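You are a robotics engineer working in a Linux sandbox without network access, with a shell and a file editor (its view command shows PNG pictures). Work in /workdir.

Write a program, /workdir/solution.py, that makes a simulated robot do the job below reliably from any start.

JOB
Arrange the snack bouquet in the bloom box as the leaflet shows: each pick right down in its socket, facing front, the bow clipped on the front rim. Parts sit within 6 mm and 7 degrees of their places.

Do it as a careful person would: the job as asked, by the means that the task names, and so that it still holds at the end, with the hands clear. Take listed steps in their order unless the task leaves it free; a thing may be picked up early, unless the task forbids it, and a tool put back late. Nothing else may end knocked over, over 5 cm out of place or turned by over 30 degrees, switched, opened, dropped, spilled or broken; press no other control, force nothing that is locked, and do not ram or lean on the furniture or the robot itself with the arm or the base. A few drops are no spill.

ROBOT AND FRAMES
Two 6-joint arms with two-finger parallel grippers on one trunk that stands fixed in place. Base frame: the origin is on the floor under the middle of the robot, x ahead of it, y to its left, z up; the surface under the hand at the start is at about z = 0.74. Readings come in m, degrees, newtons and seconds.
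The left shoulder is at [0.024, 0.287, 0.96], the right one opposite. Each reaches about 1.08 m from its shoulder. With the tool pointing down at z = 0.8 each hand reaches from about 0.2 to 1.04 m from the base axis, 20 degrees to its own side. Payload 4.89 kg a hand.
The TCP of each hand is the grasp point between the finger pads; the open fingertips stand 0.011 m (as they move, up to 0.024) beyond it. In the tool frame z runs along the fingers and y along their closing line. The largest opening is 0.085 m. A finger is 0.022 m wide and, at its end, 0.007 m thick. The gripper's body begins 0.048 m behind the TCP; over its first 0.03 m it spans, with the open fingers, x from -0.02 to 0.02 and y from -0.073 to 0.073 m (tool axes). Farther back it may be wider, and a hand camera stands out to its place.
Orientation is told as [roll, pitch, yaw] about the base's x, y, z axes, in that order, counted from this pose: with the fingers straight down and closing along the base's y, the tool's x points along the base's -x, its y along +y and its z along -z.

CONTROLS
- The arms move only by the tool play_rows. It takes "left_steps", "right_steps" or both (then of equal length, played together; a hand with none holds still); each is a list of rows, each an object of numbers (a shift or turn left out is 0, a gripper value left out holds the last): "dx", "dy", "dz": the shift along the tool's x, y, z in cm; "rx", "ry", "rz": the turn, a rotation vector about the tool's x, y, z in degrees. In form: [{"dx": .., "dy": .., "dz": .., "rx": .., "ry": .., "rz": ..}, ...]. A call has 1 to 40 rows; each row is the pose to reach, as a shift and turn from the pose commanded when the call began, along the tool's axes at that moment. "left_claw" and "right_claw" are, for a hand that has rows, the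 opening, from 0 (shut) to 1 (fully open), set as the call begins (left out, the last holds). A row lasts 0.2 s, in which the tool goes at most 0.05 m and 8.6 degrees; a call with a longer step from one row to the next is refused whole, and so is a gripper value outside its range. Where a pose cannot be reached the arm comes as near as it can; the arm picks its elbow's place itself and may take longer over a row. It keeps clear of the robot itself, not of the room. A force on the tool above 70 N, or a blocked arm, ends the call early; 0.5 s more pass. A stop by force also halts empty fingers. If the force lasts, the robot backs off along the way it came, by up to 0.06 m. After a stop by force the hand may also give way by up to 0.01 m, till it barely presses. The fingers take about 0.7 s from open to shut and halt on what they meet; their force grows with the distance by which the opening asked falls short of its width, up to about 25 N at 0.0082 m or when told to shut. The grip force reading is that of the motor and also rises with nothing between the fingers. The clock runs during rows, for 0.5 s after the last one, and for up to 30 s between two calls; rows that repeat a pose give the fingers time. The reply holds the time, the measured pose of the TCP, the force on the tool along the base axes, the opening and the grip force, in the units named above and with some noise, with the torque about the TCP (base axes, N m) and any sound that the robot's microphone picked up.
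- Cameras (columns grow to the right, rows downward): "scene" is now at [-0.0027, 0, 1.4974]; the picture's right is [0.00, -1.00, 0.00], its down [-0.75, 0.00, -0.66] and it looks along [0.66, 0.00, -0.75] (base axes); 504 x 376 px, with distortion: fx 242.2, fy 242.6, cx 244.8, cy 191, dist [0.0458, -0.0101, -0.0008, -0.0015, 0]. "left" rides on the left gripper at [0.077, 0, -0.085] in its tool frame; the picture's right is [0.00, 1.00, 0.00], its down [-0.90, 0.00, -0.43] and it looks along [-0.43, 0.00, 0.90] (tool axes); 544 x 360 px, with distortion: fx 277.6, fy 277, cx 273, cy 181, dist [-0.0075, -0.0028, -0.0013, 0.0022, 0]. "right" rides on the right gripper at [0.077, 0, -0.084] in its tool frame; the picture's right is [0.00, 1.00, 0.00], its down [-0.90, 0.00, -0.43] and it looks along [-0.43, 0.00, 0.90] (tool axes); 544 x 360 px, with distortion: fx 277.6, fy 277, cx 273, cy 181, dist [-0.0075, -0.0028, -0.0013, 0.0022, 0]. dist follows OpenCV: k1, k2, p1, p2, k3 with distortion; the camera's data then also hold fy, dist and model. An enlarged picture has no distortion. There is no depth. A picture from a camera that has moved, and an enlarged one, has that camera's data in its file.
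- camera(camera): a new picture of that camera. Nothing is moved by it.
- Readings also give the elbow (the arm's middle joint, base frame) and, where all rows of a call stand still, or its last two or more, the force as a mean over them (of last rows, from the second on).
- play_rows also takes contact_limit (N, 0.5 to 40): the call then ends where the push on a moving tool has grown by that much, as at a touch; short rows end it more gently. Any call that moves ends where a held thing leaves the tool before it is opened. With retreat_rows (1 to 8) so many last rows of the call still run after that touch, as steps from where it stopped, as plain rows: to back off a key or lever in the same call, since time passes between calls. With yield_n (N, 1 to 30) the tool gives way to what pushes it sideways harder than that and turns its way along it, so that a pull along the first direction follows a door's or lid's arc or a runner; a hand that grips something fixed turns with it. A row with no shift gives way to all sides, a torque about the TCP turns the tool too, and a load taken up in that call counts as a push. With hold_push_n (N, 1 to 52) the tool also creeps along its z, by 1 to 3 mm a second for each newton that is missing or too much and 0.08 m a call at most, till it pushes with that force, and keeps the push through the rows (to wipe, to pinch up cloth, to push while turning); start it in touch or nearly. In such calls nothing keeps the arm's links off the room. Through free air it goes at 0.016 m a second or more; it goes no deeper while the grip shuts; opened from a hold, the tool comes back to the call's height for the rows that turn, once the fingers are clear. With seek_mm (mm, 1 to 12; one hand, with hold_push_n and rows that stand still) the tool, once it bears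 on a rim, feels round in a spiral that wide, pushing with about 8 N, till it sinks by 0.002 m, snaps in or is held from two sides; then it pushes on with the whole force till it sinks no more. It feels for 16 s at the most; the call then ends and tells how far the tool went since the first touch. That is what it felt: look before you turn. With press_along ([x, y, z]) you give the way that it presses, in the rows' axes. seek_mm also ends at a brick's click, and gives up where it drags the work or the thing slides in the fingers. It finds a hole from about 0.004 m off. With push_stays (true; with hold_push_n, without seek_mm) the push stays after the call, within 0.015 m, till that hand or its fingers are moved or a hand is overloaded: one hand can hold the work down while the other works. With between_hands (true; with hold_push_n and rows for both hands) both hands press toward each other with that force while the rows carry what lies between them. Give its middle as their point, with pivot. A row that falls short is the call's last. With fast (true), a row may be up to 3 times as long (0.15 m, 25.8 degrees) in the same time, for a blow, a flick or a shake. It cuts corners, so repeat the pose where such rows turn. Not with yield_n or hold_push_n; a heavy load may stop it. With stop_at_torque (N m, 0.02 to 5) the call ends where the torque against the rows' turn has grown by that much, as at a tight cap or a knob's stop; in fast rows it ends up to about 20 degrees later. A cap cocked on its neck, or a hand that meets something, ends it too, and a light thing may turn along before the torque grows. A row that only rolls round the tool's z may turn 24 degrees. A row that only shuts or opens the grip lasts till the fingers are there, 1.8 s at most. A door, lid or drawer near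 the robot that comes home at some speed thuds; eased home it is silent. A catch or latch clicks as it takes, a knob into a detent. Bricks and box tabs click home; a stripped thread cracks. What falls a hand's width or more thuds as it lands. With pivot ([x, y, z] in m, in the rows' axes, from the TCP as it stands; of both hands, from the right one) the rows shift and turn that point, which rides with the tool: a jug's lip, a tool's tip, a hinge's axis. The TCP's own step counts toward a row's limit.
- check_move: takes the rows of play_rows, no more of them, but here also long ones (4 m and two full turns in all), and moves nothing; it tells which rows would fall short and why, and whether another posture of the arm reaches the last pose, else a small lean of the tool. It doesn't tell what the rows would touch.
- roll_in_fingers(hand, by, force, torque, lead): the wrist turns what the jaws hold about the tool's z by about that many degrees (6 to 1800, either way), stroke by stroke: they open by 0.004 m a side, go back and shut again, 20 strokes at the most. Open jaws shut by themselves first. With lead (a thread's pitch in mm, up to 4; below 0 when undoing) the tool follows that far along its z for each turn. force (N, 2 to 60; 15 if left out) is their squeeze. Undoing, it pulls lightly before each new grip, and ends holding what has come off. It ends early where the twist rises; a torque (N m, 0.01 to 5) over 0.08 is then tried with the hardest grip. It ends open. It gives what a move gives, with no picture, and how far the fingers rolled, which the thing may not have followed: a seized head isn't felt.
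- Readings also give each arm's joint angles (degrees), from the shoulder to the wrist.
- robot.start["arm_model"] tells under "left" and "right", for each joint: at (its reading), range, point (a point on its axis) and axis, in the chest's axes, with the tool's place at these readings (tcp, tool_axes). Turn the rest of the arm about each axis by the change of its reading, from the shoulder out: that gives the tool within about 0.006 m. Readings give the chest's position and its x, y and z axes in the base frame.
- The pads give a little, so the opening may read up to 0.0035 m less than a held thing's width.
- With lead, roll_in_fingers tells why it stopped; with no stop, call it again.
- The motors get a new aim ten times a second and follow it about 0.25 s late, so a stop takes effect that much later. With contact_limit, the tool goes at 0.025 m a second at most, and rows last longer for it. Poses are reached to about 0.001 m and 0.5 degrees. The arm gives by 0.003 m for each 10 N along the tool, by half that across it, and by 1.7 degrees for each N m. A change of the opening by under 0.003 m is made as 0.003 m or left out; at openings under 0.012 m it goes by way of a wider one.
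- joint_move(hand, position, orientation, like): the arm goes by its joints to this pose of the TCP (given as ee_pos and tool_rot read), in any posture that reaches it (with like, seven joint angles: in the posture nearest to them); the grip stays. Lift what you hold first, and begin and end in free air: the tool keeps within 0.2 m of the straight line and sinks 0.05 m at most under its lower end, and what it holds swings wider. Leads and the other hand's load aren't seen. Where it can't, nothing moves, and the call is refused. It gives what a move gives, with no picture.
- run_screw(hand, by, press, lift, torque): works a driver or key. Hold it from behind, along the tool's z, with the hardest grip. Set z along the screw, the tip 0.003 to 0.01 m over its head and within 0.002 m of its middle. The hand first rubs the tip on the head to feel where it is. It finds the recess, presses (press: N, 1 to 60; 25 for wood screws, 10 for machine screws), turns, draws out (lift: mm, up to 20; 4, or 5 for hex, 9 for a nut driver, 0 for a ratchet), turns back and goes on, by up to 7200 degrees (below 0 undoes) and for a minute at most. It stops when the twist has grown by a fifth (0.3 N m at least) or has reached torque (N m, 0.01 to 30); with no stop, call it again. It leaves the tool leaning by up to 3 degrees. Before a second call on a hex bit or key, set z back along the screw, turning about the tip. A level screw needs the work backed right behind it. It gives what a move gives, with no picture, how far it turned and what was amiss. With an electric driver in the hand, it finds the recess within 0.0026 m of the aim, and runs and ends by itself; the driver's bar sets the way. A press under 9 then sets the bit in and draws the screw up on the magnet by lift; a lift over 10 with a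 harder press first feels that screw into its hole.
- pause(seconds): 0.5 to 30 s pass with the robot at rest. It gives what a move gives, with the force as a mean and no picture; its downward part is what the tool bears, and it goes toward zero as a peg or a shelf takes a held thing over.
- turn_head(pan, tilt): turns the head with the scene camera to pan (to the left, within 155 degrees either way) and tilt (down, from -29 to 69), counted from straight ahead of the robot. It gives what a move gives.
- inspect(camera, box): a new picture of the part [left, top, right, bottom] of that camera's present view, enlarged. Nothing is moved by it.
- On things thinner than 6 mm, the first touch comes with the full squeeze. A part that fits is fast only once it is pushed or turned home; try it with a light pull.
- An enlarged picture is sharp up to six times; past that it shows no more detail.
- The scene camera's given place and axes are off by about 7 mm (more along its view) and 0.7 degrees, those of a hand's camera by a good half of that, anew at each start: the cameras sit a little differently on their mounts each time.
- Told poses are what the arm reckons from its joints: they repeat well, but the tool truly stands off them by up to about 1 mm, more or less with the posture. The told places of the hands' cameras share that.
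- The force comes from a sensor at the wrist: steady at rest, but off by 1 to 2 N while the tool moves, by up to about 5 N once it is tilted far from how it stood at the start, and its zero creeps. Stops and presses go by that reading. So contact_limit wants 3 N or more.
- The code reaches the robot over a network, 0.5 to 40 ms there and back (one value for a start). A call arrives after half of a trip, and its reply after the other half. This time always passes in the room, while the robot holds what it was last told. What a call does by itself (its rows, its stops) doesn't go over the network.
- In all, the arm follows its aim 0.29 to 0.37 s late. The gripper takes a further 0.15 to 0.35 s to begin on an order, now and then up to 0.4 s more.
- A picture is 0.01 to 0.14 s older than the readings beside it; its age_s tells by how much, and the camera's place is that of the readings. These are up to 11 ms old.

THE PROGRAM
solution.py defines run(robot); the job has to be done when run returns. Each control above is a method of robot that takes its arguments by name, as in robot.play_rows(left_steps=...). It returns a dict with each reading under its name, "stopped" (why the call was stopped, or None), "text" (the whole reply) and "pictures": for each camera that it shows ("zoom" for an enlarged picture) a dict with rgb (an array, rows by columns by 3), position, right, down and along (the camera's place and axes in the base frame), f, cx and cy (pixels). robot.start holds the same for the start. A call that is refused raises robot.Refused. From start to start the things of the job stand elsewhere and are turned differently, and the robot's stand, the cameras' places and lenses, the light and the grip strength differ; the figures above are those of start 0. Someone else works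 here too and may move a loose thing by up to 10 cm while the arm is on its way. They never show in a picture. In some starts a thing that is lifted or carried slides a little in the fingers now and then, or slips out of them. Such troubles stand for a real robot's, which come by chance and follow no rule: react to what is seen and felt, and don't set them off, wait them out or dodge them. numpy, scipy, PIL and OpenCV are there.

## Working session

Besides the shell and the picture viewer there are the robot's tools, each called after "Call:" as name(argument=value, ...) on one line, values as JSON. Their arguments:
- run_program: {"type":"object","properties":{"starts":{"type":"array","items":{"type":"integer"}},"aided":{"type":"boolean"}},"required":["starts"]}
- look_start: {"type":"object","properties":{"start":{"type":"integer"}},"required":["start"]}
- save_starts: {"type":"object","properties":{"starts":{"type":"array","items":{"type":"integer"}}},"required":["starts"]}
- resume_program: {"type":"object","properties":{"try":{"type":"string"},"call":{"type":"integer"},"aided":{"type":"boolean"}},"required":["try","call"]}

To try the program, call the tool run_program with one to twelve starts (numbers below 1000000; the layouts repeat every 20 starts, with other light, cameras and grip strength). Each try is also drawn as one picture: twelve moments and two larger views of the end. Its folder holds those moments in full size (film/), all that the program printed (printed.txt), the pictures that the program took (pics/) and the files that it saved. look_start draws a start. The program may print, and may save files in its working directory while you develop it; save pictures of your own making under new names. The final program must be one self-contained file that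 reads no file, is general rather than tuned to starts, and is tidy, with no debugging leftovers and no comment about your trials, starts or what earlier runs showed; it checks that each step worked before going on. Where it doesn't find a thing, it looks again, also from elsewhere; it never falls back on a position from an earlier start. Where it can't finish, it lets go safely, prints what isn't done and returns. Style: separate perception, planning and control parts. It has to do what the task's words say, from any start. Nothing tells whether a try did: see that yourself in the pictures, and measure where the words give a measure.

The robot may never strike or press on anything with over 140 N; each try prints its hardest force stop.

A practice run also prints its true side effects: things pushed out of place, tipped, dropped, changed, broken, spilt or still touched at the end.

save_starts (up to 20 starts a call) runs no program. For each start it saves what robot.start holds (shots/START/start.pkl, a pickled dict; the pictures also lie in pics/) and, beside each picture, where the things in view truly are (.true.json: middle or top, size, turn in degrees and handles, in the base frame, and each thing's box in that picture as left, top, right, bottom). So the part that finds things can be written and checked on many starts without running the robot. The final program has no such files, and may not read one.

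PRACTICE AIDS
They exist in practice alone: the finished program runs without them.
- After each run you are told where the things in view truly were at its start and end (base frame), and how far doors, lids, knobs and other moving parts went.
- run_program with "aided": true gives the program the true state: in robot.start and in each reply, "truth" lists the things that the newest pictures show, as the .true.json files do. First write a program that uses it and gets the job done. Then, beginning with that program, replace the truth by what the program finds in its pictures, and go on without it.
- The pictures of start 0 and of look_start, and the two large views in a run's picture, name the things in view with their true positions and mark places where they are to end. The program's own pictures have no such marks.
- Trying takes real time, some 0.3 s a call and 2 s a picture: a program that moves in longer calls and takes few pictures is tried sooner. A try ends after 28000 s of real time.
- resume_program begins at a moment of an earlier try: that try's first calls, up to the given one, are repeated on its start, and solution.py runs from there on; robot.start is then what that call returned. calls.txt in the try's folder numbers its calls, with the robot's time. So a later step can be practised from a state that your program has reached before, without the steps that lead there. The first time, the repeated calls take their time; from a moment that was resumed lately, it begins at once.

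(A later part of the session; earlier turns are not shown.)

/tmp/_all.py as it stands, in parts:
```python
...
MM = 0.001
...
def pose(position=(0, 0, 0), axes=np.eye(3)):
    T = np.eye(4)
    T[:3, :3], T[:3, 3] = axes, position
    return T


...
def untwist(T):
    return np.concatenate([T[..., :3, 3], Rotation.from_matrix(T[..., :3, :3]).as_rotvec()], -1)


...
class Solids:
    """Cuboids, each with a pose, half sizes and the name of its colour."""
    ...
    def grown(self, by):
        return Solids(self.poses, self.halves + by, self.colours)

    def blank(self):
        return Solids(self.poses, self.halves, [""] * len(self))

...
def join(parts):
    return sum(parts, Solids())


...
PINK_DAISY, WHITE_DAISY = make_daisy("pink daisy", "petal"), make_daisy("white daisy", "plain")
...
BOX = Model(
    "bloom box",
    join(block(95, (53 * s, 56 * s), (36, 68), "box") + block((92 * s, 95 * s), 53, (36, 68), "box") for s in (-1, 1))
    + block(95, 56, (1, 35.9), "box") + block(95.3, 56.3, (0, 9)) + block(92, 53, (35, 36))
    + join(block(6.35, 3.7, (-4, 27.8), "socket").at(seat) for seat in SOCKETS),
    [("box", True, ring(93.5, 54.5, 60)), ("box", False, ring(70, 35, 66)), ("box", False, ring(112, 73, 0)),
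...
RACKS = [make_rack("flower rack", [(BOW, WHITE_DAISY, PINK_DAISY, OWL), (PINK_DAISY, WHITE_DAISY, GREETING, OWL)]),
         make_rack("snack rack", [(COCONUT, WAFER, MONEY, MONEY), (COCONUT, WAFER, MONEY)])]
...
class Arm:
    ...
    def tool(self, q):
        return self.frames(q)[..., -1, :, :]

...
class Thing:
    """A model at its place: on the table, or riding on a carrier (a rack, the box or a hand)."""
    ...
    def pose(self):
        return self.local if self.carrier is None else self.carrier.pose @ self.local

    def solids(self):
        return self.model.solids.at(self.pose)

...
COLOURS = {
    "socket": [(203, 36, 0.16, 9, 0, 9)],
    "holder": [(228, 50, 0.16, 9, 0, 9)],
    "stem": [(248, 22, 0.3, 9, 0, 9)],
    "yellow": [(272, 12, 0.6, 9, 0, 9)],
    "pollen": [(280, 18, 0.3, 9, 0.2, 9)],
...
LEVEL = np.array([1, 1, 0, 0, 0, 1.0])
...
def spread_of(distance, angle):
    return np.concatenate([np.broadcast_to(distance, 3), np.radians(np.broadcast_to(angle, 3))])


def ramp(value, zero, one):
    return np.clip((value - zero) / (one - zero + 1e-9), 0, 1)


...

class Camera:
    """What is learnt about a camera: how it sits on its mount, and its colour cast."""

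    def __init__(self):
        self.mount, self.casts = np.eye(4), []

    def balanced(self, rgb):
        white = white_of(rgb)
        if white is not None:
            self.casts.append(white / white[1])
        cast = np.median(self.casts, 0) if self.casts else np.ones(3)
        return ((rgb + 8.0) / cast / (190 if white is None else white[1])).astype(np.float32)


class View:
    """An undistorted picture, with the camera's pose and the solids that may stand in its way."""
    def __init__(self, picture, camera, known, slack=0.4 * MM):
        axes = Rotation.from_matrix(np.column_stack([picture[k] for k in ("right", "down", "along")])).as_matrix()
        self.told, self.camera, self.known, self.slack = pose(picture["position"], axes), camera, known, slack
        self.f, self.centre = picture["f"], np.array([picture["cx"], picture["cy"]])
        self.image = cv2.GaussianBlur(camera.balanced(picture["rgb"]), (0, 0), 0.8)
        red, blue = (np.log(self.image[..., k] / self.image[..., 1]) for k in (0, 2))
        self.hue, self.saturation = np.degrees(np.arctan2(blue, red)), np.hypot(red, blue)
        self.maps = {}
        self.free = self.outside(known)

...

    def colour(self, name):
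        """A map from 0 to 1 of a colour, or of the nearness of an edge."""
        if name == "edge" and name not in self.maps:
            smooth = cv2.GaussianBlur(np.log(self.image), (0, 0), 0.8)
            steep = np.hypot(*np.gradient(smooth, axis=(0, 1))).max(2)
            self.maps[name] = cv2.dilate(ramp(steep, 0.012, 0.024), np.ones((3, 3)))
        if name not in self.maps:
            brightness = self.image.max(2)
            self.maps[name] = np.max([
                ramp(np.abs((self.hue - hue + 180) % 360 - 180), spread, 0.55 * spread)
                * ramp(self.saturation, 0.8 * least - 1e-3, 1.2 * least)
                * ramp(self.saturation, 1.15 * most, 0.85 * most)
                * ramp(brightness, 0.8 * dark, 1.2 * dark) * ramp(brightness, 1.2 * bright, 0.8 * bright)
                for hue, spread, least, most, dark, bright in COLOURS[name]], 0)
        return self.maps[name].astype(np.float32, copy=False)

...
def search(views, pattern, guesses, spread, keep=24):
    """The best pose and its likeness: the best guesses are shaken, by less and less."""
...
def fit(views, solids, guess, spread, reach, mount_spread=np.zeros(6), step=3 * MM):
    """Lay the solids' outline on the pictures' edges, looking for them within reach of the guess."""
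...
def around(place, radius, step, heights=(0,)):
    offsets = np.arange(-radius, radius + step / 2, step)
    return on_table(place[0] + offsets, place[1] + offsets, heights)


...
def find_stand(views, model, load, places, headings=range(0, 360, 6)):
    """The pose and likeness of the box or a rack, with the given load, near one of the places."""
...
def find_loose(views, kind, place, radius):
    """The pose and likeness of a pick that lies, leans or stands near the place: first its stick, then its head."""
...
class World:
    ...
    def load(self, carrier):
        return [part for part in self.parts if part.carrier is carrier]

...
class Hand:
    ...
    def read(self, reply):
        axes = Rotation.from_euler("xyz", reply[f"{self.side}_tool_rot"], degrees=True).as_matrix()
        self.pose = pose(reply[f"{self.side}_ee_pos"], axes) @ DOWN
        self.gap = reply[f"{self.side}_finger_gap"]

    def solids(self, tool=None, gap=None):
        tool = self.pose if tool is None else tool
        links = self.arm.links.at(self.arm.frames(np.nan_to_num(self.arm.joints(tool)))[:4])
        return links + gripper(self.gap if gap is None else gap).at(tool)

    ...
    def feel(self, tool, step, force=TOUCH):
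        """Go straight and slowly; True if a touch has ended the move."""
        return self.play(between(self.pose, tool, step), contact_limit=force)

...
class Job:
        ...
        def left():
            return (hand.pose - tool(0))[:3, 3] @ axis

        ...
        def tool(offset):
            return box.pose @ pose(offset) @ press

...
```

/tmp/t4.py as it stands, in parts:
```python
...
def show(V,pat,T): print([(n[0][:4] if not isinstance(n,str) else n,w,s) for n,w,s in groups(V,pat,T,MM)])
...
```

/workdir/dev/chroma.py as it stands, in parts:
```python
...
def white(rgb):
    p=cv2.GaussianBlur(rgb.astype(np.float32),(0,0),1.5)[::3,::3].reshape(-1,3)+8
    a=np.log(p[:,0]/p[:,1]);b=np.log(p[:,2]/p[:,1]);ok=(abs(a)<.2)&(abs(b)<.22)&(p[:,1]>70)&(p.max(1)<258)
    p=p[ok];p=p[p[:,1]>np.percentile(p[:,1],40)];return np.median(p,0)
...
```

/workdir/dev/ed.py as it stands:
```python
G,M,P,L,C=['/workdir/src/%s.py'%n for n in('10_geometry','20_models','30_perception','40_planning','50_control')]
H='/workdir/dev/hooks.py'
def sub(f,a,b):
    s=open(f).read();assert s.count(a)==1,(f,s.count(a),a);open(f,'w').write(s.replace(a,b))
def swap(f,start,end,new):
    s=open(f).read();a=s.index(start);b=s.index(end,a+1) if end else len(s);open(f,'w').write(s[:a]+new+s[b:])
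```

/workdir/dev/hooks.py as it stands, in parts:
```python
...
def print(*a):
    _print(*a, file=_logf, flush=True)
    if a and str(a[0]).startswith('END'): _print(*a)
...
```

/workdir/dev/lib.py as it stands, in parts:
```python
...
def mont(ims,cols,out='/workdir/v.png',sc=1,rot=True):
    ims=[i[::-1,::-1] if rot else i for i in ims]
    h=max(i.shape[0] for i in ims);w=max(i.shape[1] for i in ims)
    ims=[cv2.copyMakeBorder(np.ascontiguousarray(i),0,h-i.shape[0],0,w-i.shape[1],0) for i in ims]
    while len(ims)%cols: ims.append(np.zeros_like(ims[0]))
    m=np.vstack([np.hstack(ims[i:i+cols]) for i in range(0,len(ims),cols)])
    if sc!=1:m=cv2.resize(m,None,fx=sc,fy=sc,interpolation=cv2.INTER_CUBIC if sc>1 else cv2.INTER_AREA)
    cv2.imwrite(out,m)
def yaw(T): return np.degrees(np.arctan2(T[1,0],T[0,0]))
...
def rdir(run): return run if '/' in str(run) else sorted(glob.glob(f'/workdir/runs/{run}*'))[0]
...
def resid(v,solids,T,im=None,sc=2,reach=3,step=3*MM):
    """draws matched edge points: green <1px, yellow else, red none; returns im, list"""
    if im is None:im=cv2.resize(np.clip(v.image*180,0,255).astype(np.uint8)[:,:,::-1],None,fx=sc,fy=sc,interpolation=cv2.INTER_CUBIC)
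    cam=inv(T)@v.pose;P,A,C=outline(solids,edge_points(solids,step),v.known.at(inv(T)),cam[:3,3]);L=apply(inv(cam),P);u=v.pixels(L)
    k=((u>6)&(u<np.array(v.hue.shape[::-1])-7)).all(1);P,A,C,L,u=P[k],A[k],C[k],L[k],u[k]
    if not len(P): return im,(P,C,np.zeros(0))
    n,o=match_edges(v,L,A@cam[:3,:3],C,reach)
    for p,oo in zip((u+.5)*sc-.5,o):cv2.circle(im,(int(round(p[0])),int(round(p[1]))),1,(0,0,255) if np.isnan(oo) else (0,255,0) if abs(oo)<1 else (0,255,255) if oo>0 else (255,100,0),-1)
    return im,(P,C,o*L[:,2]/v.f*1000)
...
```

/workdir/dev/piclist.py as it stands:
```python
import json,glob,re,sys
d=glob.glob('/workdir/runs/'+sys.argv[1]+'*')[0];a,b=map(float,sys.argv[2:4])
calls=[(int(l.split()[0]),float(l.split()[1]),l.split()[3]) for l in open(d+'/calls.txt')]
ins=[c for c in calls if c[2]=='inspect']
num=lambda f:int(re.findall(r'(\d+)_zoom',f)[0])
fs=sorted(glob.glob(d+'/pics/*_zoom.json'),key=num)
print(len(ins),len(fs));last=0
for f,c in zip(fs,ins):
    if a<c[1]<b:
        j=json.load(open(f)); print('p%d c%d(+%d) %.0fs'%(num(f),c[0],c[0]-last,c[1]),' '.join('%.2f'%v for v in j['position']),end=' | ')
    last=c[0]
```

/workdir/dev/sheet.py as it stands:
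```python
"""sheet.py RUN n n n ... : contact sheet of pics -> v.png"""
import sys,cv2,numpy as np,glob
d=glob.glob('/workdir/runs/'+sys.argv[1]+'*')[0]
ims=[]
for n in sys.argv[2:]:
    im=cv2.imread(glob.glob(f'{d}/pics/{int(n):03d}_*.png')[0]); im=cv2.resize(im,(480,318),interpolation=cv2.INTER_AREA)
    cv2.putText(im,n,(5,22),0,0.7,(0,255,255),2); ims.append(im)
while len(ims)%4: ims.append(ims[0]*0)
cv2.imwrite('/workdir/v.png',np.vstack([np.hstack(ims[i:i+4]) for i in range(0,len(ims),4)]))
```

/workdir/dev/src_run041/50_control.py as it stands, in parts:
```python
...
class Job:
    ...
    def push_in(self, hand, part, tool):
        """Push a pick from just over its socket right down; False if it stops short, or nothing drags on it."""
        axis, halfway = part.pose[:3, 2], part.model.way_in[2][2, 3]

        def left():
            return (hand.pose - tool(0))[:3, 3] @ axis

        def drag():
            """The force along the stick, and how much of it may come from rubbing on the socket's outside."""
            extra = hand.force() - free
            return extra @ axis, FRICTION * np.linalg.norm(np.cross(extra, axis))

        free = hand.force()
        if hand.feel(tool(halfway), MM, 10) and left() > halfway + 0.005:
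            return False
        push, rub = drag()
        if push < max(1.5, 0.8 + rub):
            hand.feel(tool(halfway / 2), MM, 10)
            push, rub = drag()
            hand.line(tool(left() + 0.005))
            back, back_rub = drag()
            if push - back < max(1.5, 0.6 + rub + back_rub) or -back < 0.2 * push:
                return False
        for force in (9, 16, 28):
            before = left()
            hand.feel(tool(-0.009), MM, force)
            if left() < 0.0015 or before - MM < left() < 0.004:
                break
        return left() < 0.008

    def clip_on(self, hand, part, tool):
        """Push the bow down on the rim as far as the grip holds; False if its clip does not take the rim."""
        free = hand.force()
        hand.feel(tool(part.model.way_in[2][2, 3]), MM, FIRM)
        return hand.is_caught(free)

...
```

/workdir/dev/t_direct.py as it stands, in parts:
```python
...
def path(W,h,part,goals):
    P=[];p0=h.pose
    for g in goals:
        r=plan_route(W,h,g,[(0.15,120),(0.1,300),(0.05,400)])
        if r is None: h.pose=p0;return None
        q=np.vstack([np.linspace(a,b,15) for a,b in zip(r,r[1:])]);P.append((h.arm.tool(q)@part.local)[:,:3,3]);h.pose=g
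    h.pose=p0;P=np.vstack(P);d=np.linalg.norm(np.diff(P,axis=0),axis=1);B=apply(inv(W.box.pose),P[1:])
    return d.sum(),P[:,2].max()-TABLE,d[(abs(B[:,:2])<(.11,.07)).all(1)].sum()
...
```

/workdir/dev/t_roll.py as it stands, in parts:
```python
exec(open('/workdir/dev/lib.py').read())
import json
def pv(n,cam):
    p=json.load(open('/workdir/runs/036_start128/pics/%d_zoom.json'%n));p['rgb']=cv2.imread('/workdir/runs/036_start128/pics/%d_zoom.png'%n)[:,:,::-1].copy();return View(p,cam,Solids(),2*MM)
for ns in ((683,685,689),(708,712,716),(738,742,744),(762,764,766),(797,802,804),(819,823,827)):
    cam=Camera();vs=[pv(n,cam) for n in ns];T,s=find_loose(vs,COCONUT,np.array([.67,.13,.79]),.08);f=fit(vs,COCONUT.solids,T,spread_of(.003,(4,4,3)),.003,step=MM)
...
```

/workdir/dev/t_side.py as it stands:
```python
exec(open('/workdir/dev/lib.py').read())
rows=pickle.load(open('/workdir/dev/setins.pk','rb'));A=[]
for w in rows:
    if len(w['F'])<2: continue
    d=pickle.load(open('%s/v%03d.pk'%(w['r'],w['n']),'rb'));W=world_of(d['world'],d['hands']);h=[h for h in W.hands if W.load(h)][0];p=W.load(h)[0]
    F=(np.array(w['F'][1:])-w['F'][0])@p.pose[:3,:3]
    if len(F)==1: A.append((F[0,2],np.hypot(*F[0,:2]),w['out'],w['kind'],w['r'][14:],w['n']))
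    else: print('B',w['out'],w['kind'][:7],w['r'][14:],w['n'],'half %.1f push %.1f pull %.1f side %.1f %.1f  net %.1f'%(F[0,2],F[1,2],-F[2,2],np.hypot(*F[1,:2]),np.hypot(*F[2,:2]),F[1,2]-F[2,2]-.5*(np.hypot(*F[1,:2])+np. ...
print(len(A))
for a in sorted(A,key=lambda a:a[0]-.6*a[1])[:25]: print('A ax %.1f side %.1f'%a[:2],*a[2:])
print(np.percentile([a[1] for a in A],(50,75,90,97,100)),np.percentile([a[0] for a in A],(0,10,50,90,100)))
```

```bash
cd /workdir && cat > /tmp/e.py <<'E'
import sys;sys.path.insert(0,'/workdir/dev')
from ed import *
sub(P,'''class Camera:
''','''def glare_of(rgb):
    """From 0 to 1, where each channel of a picture has run over."""
    return ramp(cv2.blur(rgb, (3, 3)).astype(np.float32), 243, 250)


class Camera:
''')
sub(P,'''        return ((rgb + 8.0) / cast / (190 if white is None else white[1])).astype(np.float32)
''','''        image = ((rgb + 8.0) / cast / (190 if white is None else white[1])).astype(np.float32)
        return image + glare_of(rgb) * (image.max(2, keepdims=True) - image)
''')
sub(P,'''        red, blue = (np.log(self.image[..., k] / self.image[..., 1]) for k in (0, 2))
        self.hue, self.saturation = np.degrees(np.arctan2(blue, red)), np.hypot(red, blue)
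        self.maps = {}
''','''        self.red, self.blue = (np.log(self.image[..., k] / self.image[..., 1]) for k in (0, 2))
        self.reddest = self.red + glare_of(picture["rgb"])[..., 0] * np.abs(self.blue)
        self.shape, self.maps = self.red.shape, {}
''')
swap(P,'''        if name not in self.maps:
            brightness''','''        return self.maps[name].astype''','''        if name not in self.maps:
            self.maps[name] = np.max([self.shade(*limits) for limits in COLOURS[name]], 0)
''')
sub(P,'''    def colour(self, name):
''','''    def shade(self, hue, spread, least, most, dark, bright):
        """A map from 0 to 1 of a range of colour. In a glare, things may be redder than they show."""
        red, brightness = np.clip(self.blue * np.tan(np.radians(90 - hue)), self.red, self.reddest), self.image.max(2)
        off, saturation = (np.degrees(np.arctan2(self.blue, red)) - hue + 180) % 360 - 180, np.hypot(red, self.blue)
        return (ramp(np.abs(off), spread, 0.55 * spread)
                * ramp(saturation, 0.8 * least - 1e-3, 1.2 * least) * ramp(saturation, 1.15 * most, 0.85 * most)
                * ramp(brightness, 0.8 * dark, 1.2 * dark) * ramp(brightness, 1.2 * bright, 0.8 * bright))

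    def colour(self, name):
''')
s=open(P).read().replace('.hue.shape','.shape');open(P,'w').write(s)
s=open('/workdir/dev/lib.py').read().replace('.hue.shape','.shape');open('/workdir/dev/lib.py','w').write(s+'''import json
def pic(r,n):
    f=glob.glob(rdir(r)+'/pics/%03d_zoom.json'%n)[0];p=json.load(open(f));p['rgb']=cv2.imread(f[:-4]+'png')[:,:,::-1].copy();return p
''')
E
python3 /tmp/e.py; grep -n "\.hue\|\.saturation" src/*.py
cat > dev/t_glare.py <<'E'
exec(open('/workdir/dev/lib.py').read())
r='041_start133'
cam=Camera();cam.balanced(cv2.imread(rdir(r)+'/pics/000_right.png')[:,:,::-1].copy())
vs=[View(pic(r,n),cam,Solids()) for n in (50,52,54,57,59,61)]
g,s=find_stand(vs,BOX,[],around((.63,-.1),.12,.008));f=fit(vs,BOX.solids,g,spread_of(.01,3)*LEVEL,.008,spread_of(.005,.4));print(s,f.share,f.pose[:3,3]*1000,yaw(f.pose),untwist(f.mount)*1000);cam.mount=f.mount
c2=Camera();v2=[View(pic(r,n),c2,Solids()) for n in (30,33,35,38,40,42)]
f2=fit(v2,BOX.solids,g,spread_of(.01,3)*LEVEL,.008,spread_of(.005,.4));print(f2.share,f2.pose[:3,3]*1000,yaw(f2.pose))
ims=[resid(vs[0],BOX.solids,f.pose,sc=1)[0]]
vs=[View(pic(r,n),cam,Solids()) for n in (64,66,69)]
m,seats=RACKS[0];load=[Thing(k,s) for k,s in seats]
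g,s=find_stand(vs,m,load,around((.74,-.35),.04,.008),-85+np.arange(-48,49,4));S=m.solids+join(p.solids() for p in load).grown(.002).blank()
f=fit(vs,S,g,spread_of(.003,1)*LEVEL,.004);print(s,f.share,f.pose[:3,3]*1000,yaw(f.pose),[fit([v],S,f.pose,spread_of(.003,1)*LEVEL,.002).share for v in vs])
ims+=[resid(v,S,f.pose,sc=1)[0] for v in vs[::2]]
T,s=find_loose(vs,PINK_DAISY,np.array([.62,-.4,.74]),.17);print(s,T[:3,3])
ims+=[(np.dstack([vs[2].colour(c)]*3)*255).astype(np.uint8) for c in ('wood','stick','stem')]
mont(ims,3)
E
python3 dev/t_glare.py
```

```text
0.28203252929548517 0.6587238549113053 [644.25 -97.85 740.  ] 106.66871179813594 [ 1.85 -1.08 -3.22 -7.51  4.75  1.53]
0.8896068928379106 [644.33 -97.23 740.  ] 107.18354965037334
0.2211897077805249 0.6666666666666666 [ 746.21 -348.34  740.  ] -85.09993750449117 [0.7066666666666667, 0.6982248520710059, 0.5683060109289617]
0.20766514247261803 [ 0.63 -0.37  0.76]
```

View /workdir/v.png

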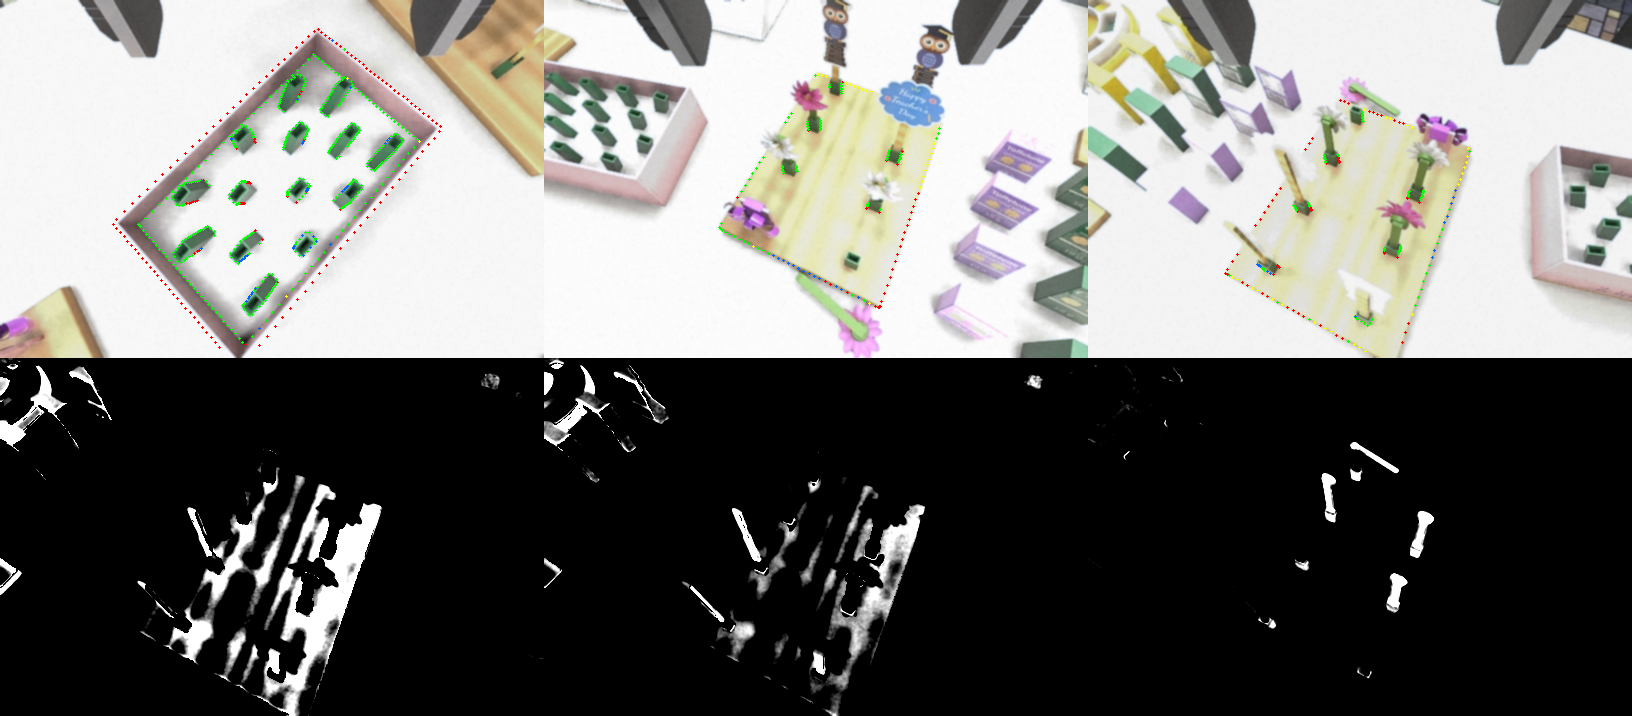

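```bash
cd /workdir && cat runs/041_start138/printed.txt | cut -c1-100 | uniq -c; cat runs/041_start140/printed.txt | cut -c1-100| uniq -c; for s in 132 134 135 136 137 139 141 143; do echo $s $(grep "go into" runs/041_start$s/printed.txt | awk '{print $3}'); done
```

```text
      3 Trouble: the pink daisy did not go into its seat.
      1 Trouble: the left hand did not get where it was sent.
      8 Trouble: no place to look from.
      3 Trouble: the wafer did not go into its seat.
      1 Trouble: the fingers did not close on the coconut.
132 coconut coconut
134 money money
135
136
137 white coconut
139
141
143
```

```bash
cd /workdir && cat > /tmp/e.py <<'E'
import sys;sys.path.insert(0,'/workdir/dev')
from ed import *
sub(P,'''        self.red, self.blue = (np.log(self.image[..., k] / self.image[..., 1]) for k in (0, 2))
        self.reddest = self.red + glare_of(picture["rgb"])[..., 0] * np.abs(self.blue)
''','''        glare, ratios = glare_of(picture["rgb"]), np.log(self.image / self.image[..., 1:2])
        self.red, self.blue = ratios[..., 0], ratios[..., 2] * (1 + 0.7 * glare[..., 1])
        self.reddest = self.red + glare[..., 0] * np.abs(self.blue)
''')
E
python3 /tmp/e.py; python3 dev/t_glare.py; python3 dev/t_side.py | tail -1; cat > dev/t_push.py <<'E'
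import pickle,re,numpy as np,collections
np.set_printoptions(precision=1,suppress=True,linewidth=170)
rows=pickle.load(open('/workdir/dev/setins.pk','rb'));by=collections.defaultdict(list)
print(collections.Counter((w['kind'],w['out']) for w in rows))
for w in rows:
    if w['out']!='ok': continue
    L=[np.linalg.norm(np.array(re.search(r'left \[(.*?)\]',x)[1].split(),float))-9 for x in w['touch']]
    if len(L)!=1 or abs(L[0])>2.2: print(w['r'][14:],w['n'],w['kind'][:6],np.array(L),'drag %.1f'%np.linalg.norm(w['F'][1]-w['F'][0]),end=' | ') if len(L)!=2 or abs(L[-1])>2 else 0
    if L: by[w['kind']].append((L[-1],len(L)))
print()
for k,v in by.items(): v=np.array(v);print(k,np.percentile(v[:,0],(0,5,50,95,100)),np.bincount(v[:,1].astype(int)))
E
python3 dev/t_push.py
```

```text
0.28210632522299445 0.6611066984379137 [644.25 -97.85 740.  ] 106.66766272157248 [ 1.83 -1.04 -3.19 -7.28  4.82  1.58]
0.8887991383952611 [644.33 -97.23 740.  ] 107.18311763677434
0.3274633925886782 0.7709163346613546 [ 746.25 -348.34  740.  ] -85.12176841047071 [0.8266666666666667, 0.7692307692307693, 0.7282608695652174]
0.21077365293838876 [ 0.63 -0.37  0.76]
[0.88 1.42 1.92 2.41 3.58] [1.51 2.1  3.58 4.84 5.51]
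Counter({('money', 'ok'): 108, ('pink daisy', 'ok'): 72, ('white daisy', 'ok'): 72, ('owl', 'ok'): 72, ('wafer', 'ok'): 72, ('coconut', 'ok'): 72, ('greeting', 'ok'): 36, ('money', 'miss'): 8, ('white daisy', 'miss'): 7, ('wafer', 'slid'): 6, ('coconut', 'slid'): 5, ('pink daisy', 'miss'): 3, ('wafer', 'miss'): 3, ('coconut', 'miss'): 2, ('owl', 'miss'): 2, ('greeting', 'slid'): 1})
028_start60 60 owl [2.8 2.2] drag 3.8 | 028_start60 66 greeti [-3.5] drag 2.8 | 028_start61 74 owl [2.5 2. ] drag 4.9 | 028_start61 86 owl [2.4 2.2] drag 3.0 | 028_start62 88 owl [3.1 3.2] drag 5.1 | 028_start62 100 owl [2.7 2.6] drag 4.9 | 028_start62 138 money [2.4 2.3] drag 3.7 | 028_start63 48 white  [-2.4] drag 4.4 | 028_start63 100 greeti [-3.9] drag 3.9 | 028_start64 90 owl [2.8 3. ] drag 2.9 | 028_start64 102 owl [2.8 2.9] drag 2.9 | 028_start64 152 money [1.7 2. ] drag 3.3 | 028_start65 60 owl [2.9 2.8] drag 4.6 | 028_start65 72 owl [2.9 2.6] drag 3.4 | 028_start65 122 money [2.2 2.1] drag 1.4 | 028_start66 34 pink d [4.5 3.3] drag 6.2 | 028_start66 40 white  [5.1 3.3] drag 4.4 | 028_start67 88 owl [2.9 3.1] drag 4.0 | 028_start67 100 owl [3.  2.8] drag 3.5 | 028_start67 141 money [2.1 2. ] drag 3.9 | 028_start68 60 owl [3.3 3.2] drag 4.2 | 028_start68 72 owl [2.4 2.5] drag 5.0 | 028_start68 129 money [2.8 2.6] drag 4.4 | 028_start68 141 money [2. 2.] drag 3.0 | 028_start69 88 owl [2.9 2.9] drag 1.8 | 028_start69 158 money [2.3 2.2] drag 3.5 | 028_start70 74 owl [2.6 2.2] drag 3.1 | 028_start71 64 white  [3.9 3.8] drag 3.3 | 028_start71 74 owl [2.7 2.8] drag 4.3 | 028_start71 86 owl [2.7 2.5] drag 3.4 | 031_start78 60 owl [3.9 3. ] drag 3.6 | 031_start79 51 white  [2.7 2.5] drag 5.2 | 031_start79 57 white  [5.7 5.6] drag 4.3 | 031_start79 78 owl [3.3 3.3] drag 3.4 | 031_start79 84 greeti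 [6.  5.9] drag 3.4 | 031_start79 90 owl [3.4 3.3] drag 4.9 | 031_start80 60 owl [3.  2.8] drag 3.7 | 031_start81 80 owl [3.  2.8] drag 2.4 | 031_start81 92 owl [2.9 2.7] drag 4.8 | 031_start82 103 owl [3.2 2. ] drag 3.5 | 031_start82 109 greeti [-2.9] drag 4.6 | 031_start82 177 money [2.4] drag 1.8 | 031_start83 38 white  [6.7 6.5 6.1] drag 3.7 | 031_start83 75 owl [2.8 2.8] drag 4.5 | 031_start83 103 owl [3.3 3.1] drag 3.5 | 031_start83 162 money [5.4 5.1] drag 2.0 | 031_start86 163 owl [3.  2.8] drag 2.1 | 031_start86 175 owl [2.7 2.5] drag 3.0 | 031_start87 119 owl [2.7 2.6] drag 2.1 | 031_start87 131 owl [2.4 2.1] drag 3.4 | 031_start87 180 money [5.1 4.9] drag 3.7 | 031_start98 60 owl [2.7 2.8] drag 4.3 | 031_start98 72 owl [2.4 2.3] drag 4.2 | 031_start99 60 owl [2.2 2.1] drag 2.9 | 031_start99 72 owl [1.8 2.1] drag 3.2 | 031_start99 137 money [2.2 2. ] drag 4.2 | 035_start108 86 owl [3.3 3.2] drag 3.4 | 035_start108 98 owl [3.2 3. ] drag 5.3 | 035_start109 95 owl [2.7 2. ] drag 1.9 | 035_start110 89 owl [3.4 3.3] drag 3.1 | 035_start110 106 owl [3.1 3.3] drag 4.3 | 035_start111 87 owl [3.1 2.6] drag 5.0 | 035_start112 75 owl [3. 3.] drag 5.0 | 035_start112 87 owl [2.8 2.7] drag 5.0 | 035_start113 83 owl [3.1 3.2] drag 2.4 | 035_start114 86 owl [2.7 2.5] drag 4.2 | 035_start114 109 greeti [-3.9] drag 5.2 | 035_start114 129 owl [3.7 3.2] drag 3.9 | 035_start115 38 white  [5.7 5.1] drag 5.2 | 035_start115 60 owl [2.6 2.2] drag 2.2 | 035_start115 72 owl [2.7 2.2] drag 4.9 | 035_start116 87 owl [2.7 2.4] drag 2.4 | 035_start116 105 owl [3.  2.2] drag 3.3 | 035_start117 73 owl [2.9 2.7] drag 1.8 | 035_start117 85 owl [2.8 2.2] drag 2.7 | 035_start118 60 owl [3.  2.6] drag 2.4 | 035_start118 66 greeti [-4.] drag 2.0 | 035_start119 44 white  [6.5 6.3] drag 4.1 | 035_start119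 60 owl [3.5 3.5] drag 4.5 | 035_start119 72 owl [3.3 3.3] drag 3.9 | 
pink daisy [-1.1 -0.6  0.5  1.4  3.3] [ 0 70  2]
white daisy [-2.4 -0.9  0.5  4.4  6.3] [ 0 64  7  1]
owl [-1.3  0.8  2.5  3.3  3.5] [ 0  4 68]
greeting [-4.  -3.9 -0.1  1.1  5.9] [ 0 35  1]
wafer [-0.7 -0.2  0.6  1.4  1.6] [ 0 70  2]
coconut [-1.1 -0.7  0.3  1.3  2. ] [ 0 69  3]
money [-1.2 -0.4  1.1  2.2  5.1] [ 0 65 43]
```

```bash
cd /workdir && cat > dev/t_142.py <<'E'
exec(open('/workdir/dev/lib.py').read())
r='041_start142'
for n in (809,833,857,954,979,1009): p=pic(r,n);print(n,np.array(p['position'])*1000,p['along'],p['right'])
E
python3 dev/t_142.py; python3 dev/piclist.py 041_start142 0 100 | sed 's/ | /|/g'; python3 dev/sheet.py 041_start142 799 801 822 824 846 848 942 945 968 970 997 1000
```

```text
809 [ 488.7  171.7 1114.5] [0.2714, -0.5251, -0.8066] [0.8878, 0.4601, -0.0007]
833 [ 490.2  180.7 1118.8] [0.2735, -0.5833, -0.7648] [0.919, 0.3932, 0.0288]
857 [ 489.1  180.2 1115.6] [0.2778, -0.5837, -0.763] [0.9114, 0.4113, 0.0171]
954 [ 551.3   53.2 1132.6] [0.2423, -0.4716, -0.8479] [0.8887, 0.4586, -0.0012]
979 [ 551.2   54.6 1126.2] [0.2561, -0.5004, -0.8271] [0.8914, 0.4531, 0.0019]
1009 [ 550.1   60.9 1119.1] [0.2669, -0.5261, -0.8075] [0.8945, 0.447, 0.0043]
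313 313
p5 c4(+4) 8s -0.00 -0.00 1.50|p7 c6(+2) 11s -0.02 0.00 1.48|p10 c8(+2) 15s 0.35 -0.10 1.21|p12 c10(+2) 17s 0.36 -0.06 1.21|p14 c12(+2) 18s 0.32 -0.10 1.18|p18 c15(+3) 28s 0.28 0.05 1.21|p21 c17(+2) 29s 0.28 0.09 1.21|p23 c19(+2) 31s 0.25 0.05 1.18|p30 c24(+5) 46s 0.58 -0.03 1.04|p32 c26(+2) 48s 0.57 -0.02 1.04|p35 c28(+2) 50s 0.55 -0.01 1.04|p37 c30(+2) 54s 0.51 -0.07 1.04|p40 c32(+2) 56s 0.52 -0.09 1.04|p42 c34(+2) 58s 0.54 -0.09 1.04|p50 c39(+5) 77s 0.60 -0.05 1.03|p52 c41(+2) 79s 0.60 -0.06 1.04|p54 c43(+2) 81s 0.58 -0.10 1.09|p57 c45(+2) 85s 0.52 -0.04 1.04|p59 c47(+2) 87s 0.53 -0.02 1.04|p61 c49(+2) 90s 0.55 -0.00 1.04|p64 c51(+2) 99s 0.67 -0.44 1.10|
```

View /workdir/v.png

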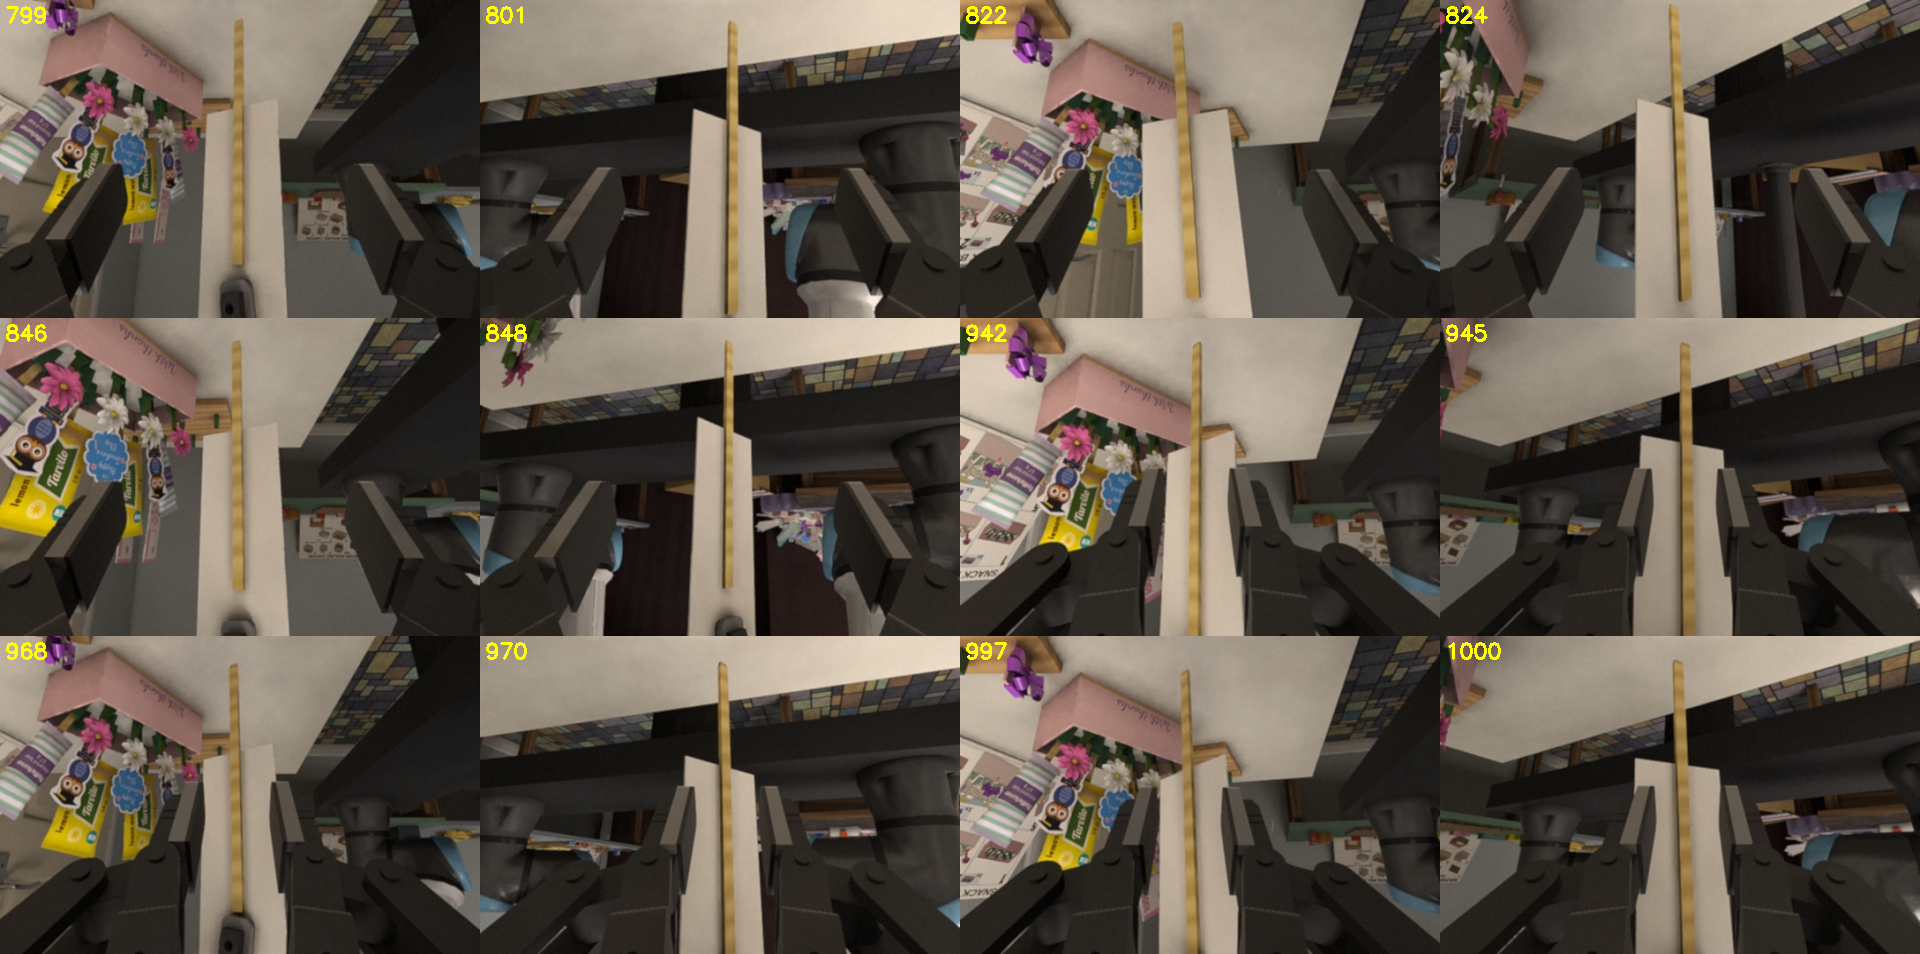

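```bash
cd /workdir && cat > /tmp/e.py <<'E'
import sys;sys.path.insert(0,'/workdir/dev')
from ed import *
swap(C,'''        for force in (9, 16, 28):
''','''    def clip_on''','''        if not hand.feel(tool(-0.009), MM, 9) or left() > 0.008:
            return False
        for force, enough in ((16, 0.0015), (28, 0.004)):
            if left() > enough:
                hand.feel(tool(-0.009), MM, force)
        return True

''')
sub(C,'''        """Push a pick from just over its socket right down; False if it stops short, or nothing drags on it."""
''','''        """Push a pick from just over its socket right down.

        False if it stops short, if nothing drags on it, or if it meets no bottom.
        """
''')
E
python3 /tmp/e.py; python3 dev/sheet.py 041_start142 1136 1139 1150 1169 1185 1194 1198 1202 1212 1243 1262 1283
```

```text
(no output)
```

View /workdir/v.png

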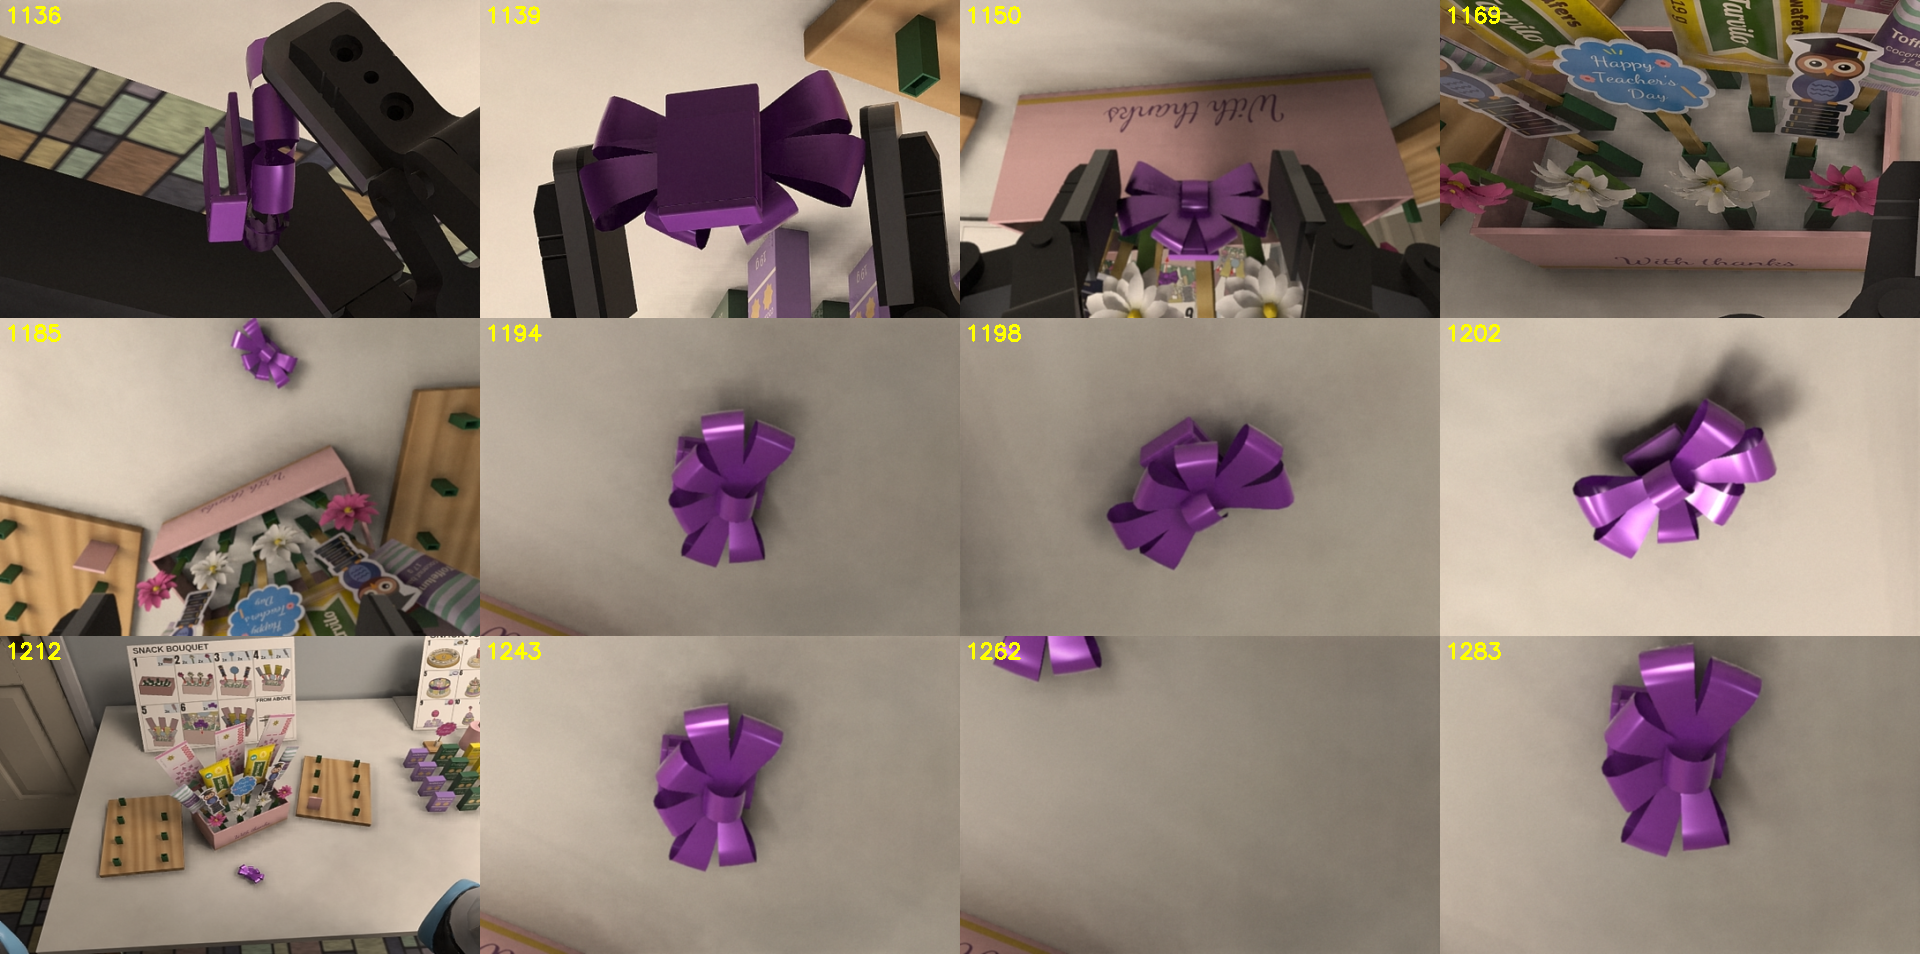

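```bash
cd /workdir && grep -B2 "STOP.*\(passed its limit\|block\)" runs/0[2-4]*/log.txt | cut -c6-170 | grep -v "^$" | tail -50; grep -c " drag " runs/0*/log.txt | grep -v ":0" | cut -c6- | tr '\n' ' '; grep -l "passed its limit" runs/03[6-9]*/printed.txt runs/04*/printed.txt
```

```text
020_start20/log.txt- 1764 c740     height 8.330231955878231
020_start20/log.txt- 1767 c742     closed right 0.0 19.9 [0.3, -1.5, -2.0]
020_start20/log.txt: 1777 c744     STOP stopped in row 2 (right hand): the force on the tool passed its limit at 70 N (the readings are from after the stop); the com
020_start5/log.txt- 1697 c649     fit v192-194 -> Fit([416.2  200.44 782.15] -165.9 sh 0.98 n 129) 
020_start5/log.txt- 1697 c649    plan_rescue coconut -> (right <[  0. -25.  77.] 0> 0.038 0.052) 
020_start5/log.txt: 1726 c657    STOP stopped in row 25 (right hand): the arm was blocked (forearm on something outside); the commanded pose is now the measured one
029_start79/log.txt- 1974 c755  lay_down left coconut
029_start79/log.txt- 1974 c755   make_way_for left
029_start79/log.txt: 1990 c758   STOP stopped in row 15 (left hand): the force on the tool passed its limit at 152 N (the readings are from after the stop); the comm
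029_start79/log.txt- 1991 c759  lay_down left coconut
029_start79/log.txt- 1991 c759   make_way_for left
029_start79/log.txt: 1994 c760   STOP stopped in row 6 (left hand): the force on the tool passed its limit at 88 N (the readings are from after the stop); the comman
029_start79/log.txt- 1995 c761  lay_down left coconut
029_start79/log.txt- 1995 c761   make_way_for left
029_start79/log.txt: 1997 c762   STOP stopped in row 5 (left hand): the force on the tool passed its limit at 90 N (the readings are from after the stop); the comman
029_start79/log.txt- 2034 c779   set_in left coconut
029_start79/log.txt- 2036 c780    gauge left coconut
029_start79/log.txt: 2037 c781     STOP stopped in row 3 (right hand): the force on the tool passed its limit at 76 N (the readings are from after the stop); the com
032_start90/log.txt- 1026 c415     closed left 0.0 18.8 [-0.8, 0.3, 0.4]
032_start90/log.txt- 1040 c418     touch, left [ 0.72  1.04 19.74] F [-0.8, -0.2, 0.4] gap 0.0
032_start90/log.txt: 1044 c419     STOP stopped in row 16 (left hand): the arm was blocked (forearm on something outside); the commanded pose is now the measured one
032_start90/log.txt- 2827 c1037   route 5 0.15 0.3s [29.79 30.  ]
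032_start90/log.txt- 2847 c1042   lose money
032_start90/log.txt: 2853 c1044   STOP stopped in row 12 (left hand): the arm was blocked (forearm on something outside); the commanded pose is now the measured one
026_start40/log.txt:18 026_start56/log.txt:12 027_start40/log.txt:1 029_start78/log.txt:1 032_start90/log.txt:5 032_start93/log.txt:1 runs/041_start142/printed.txt
```

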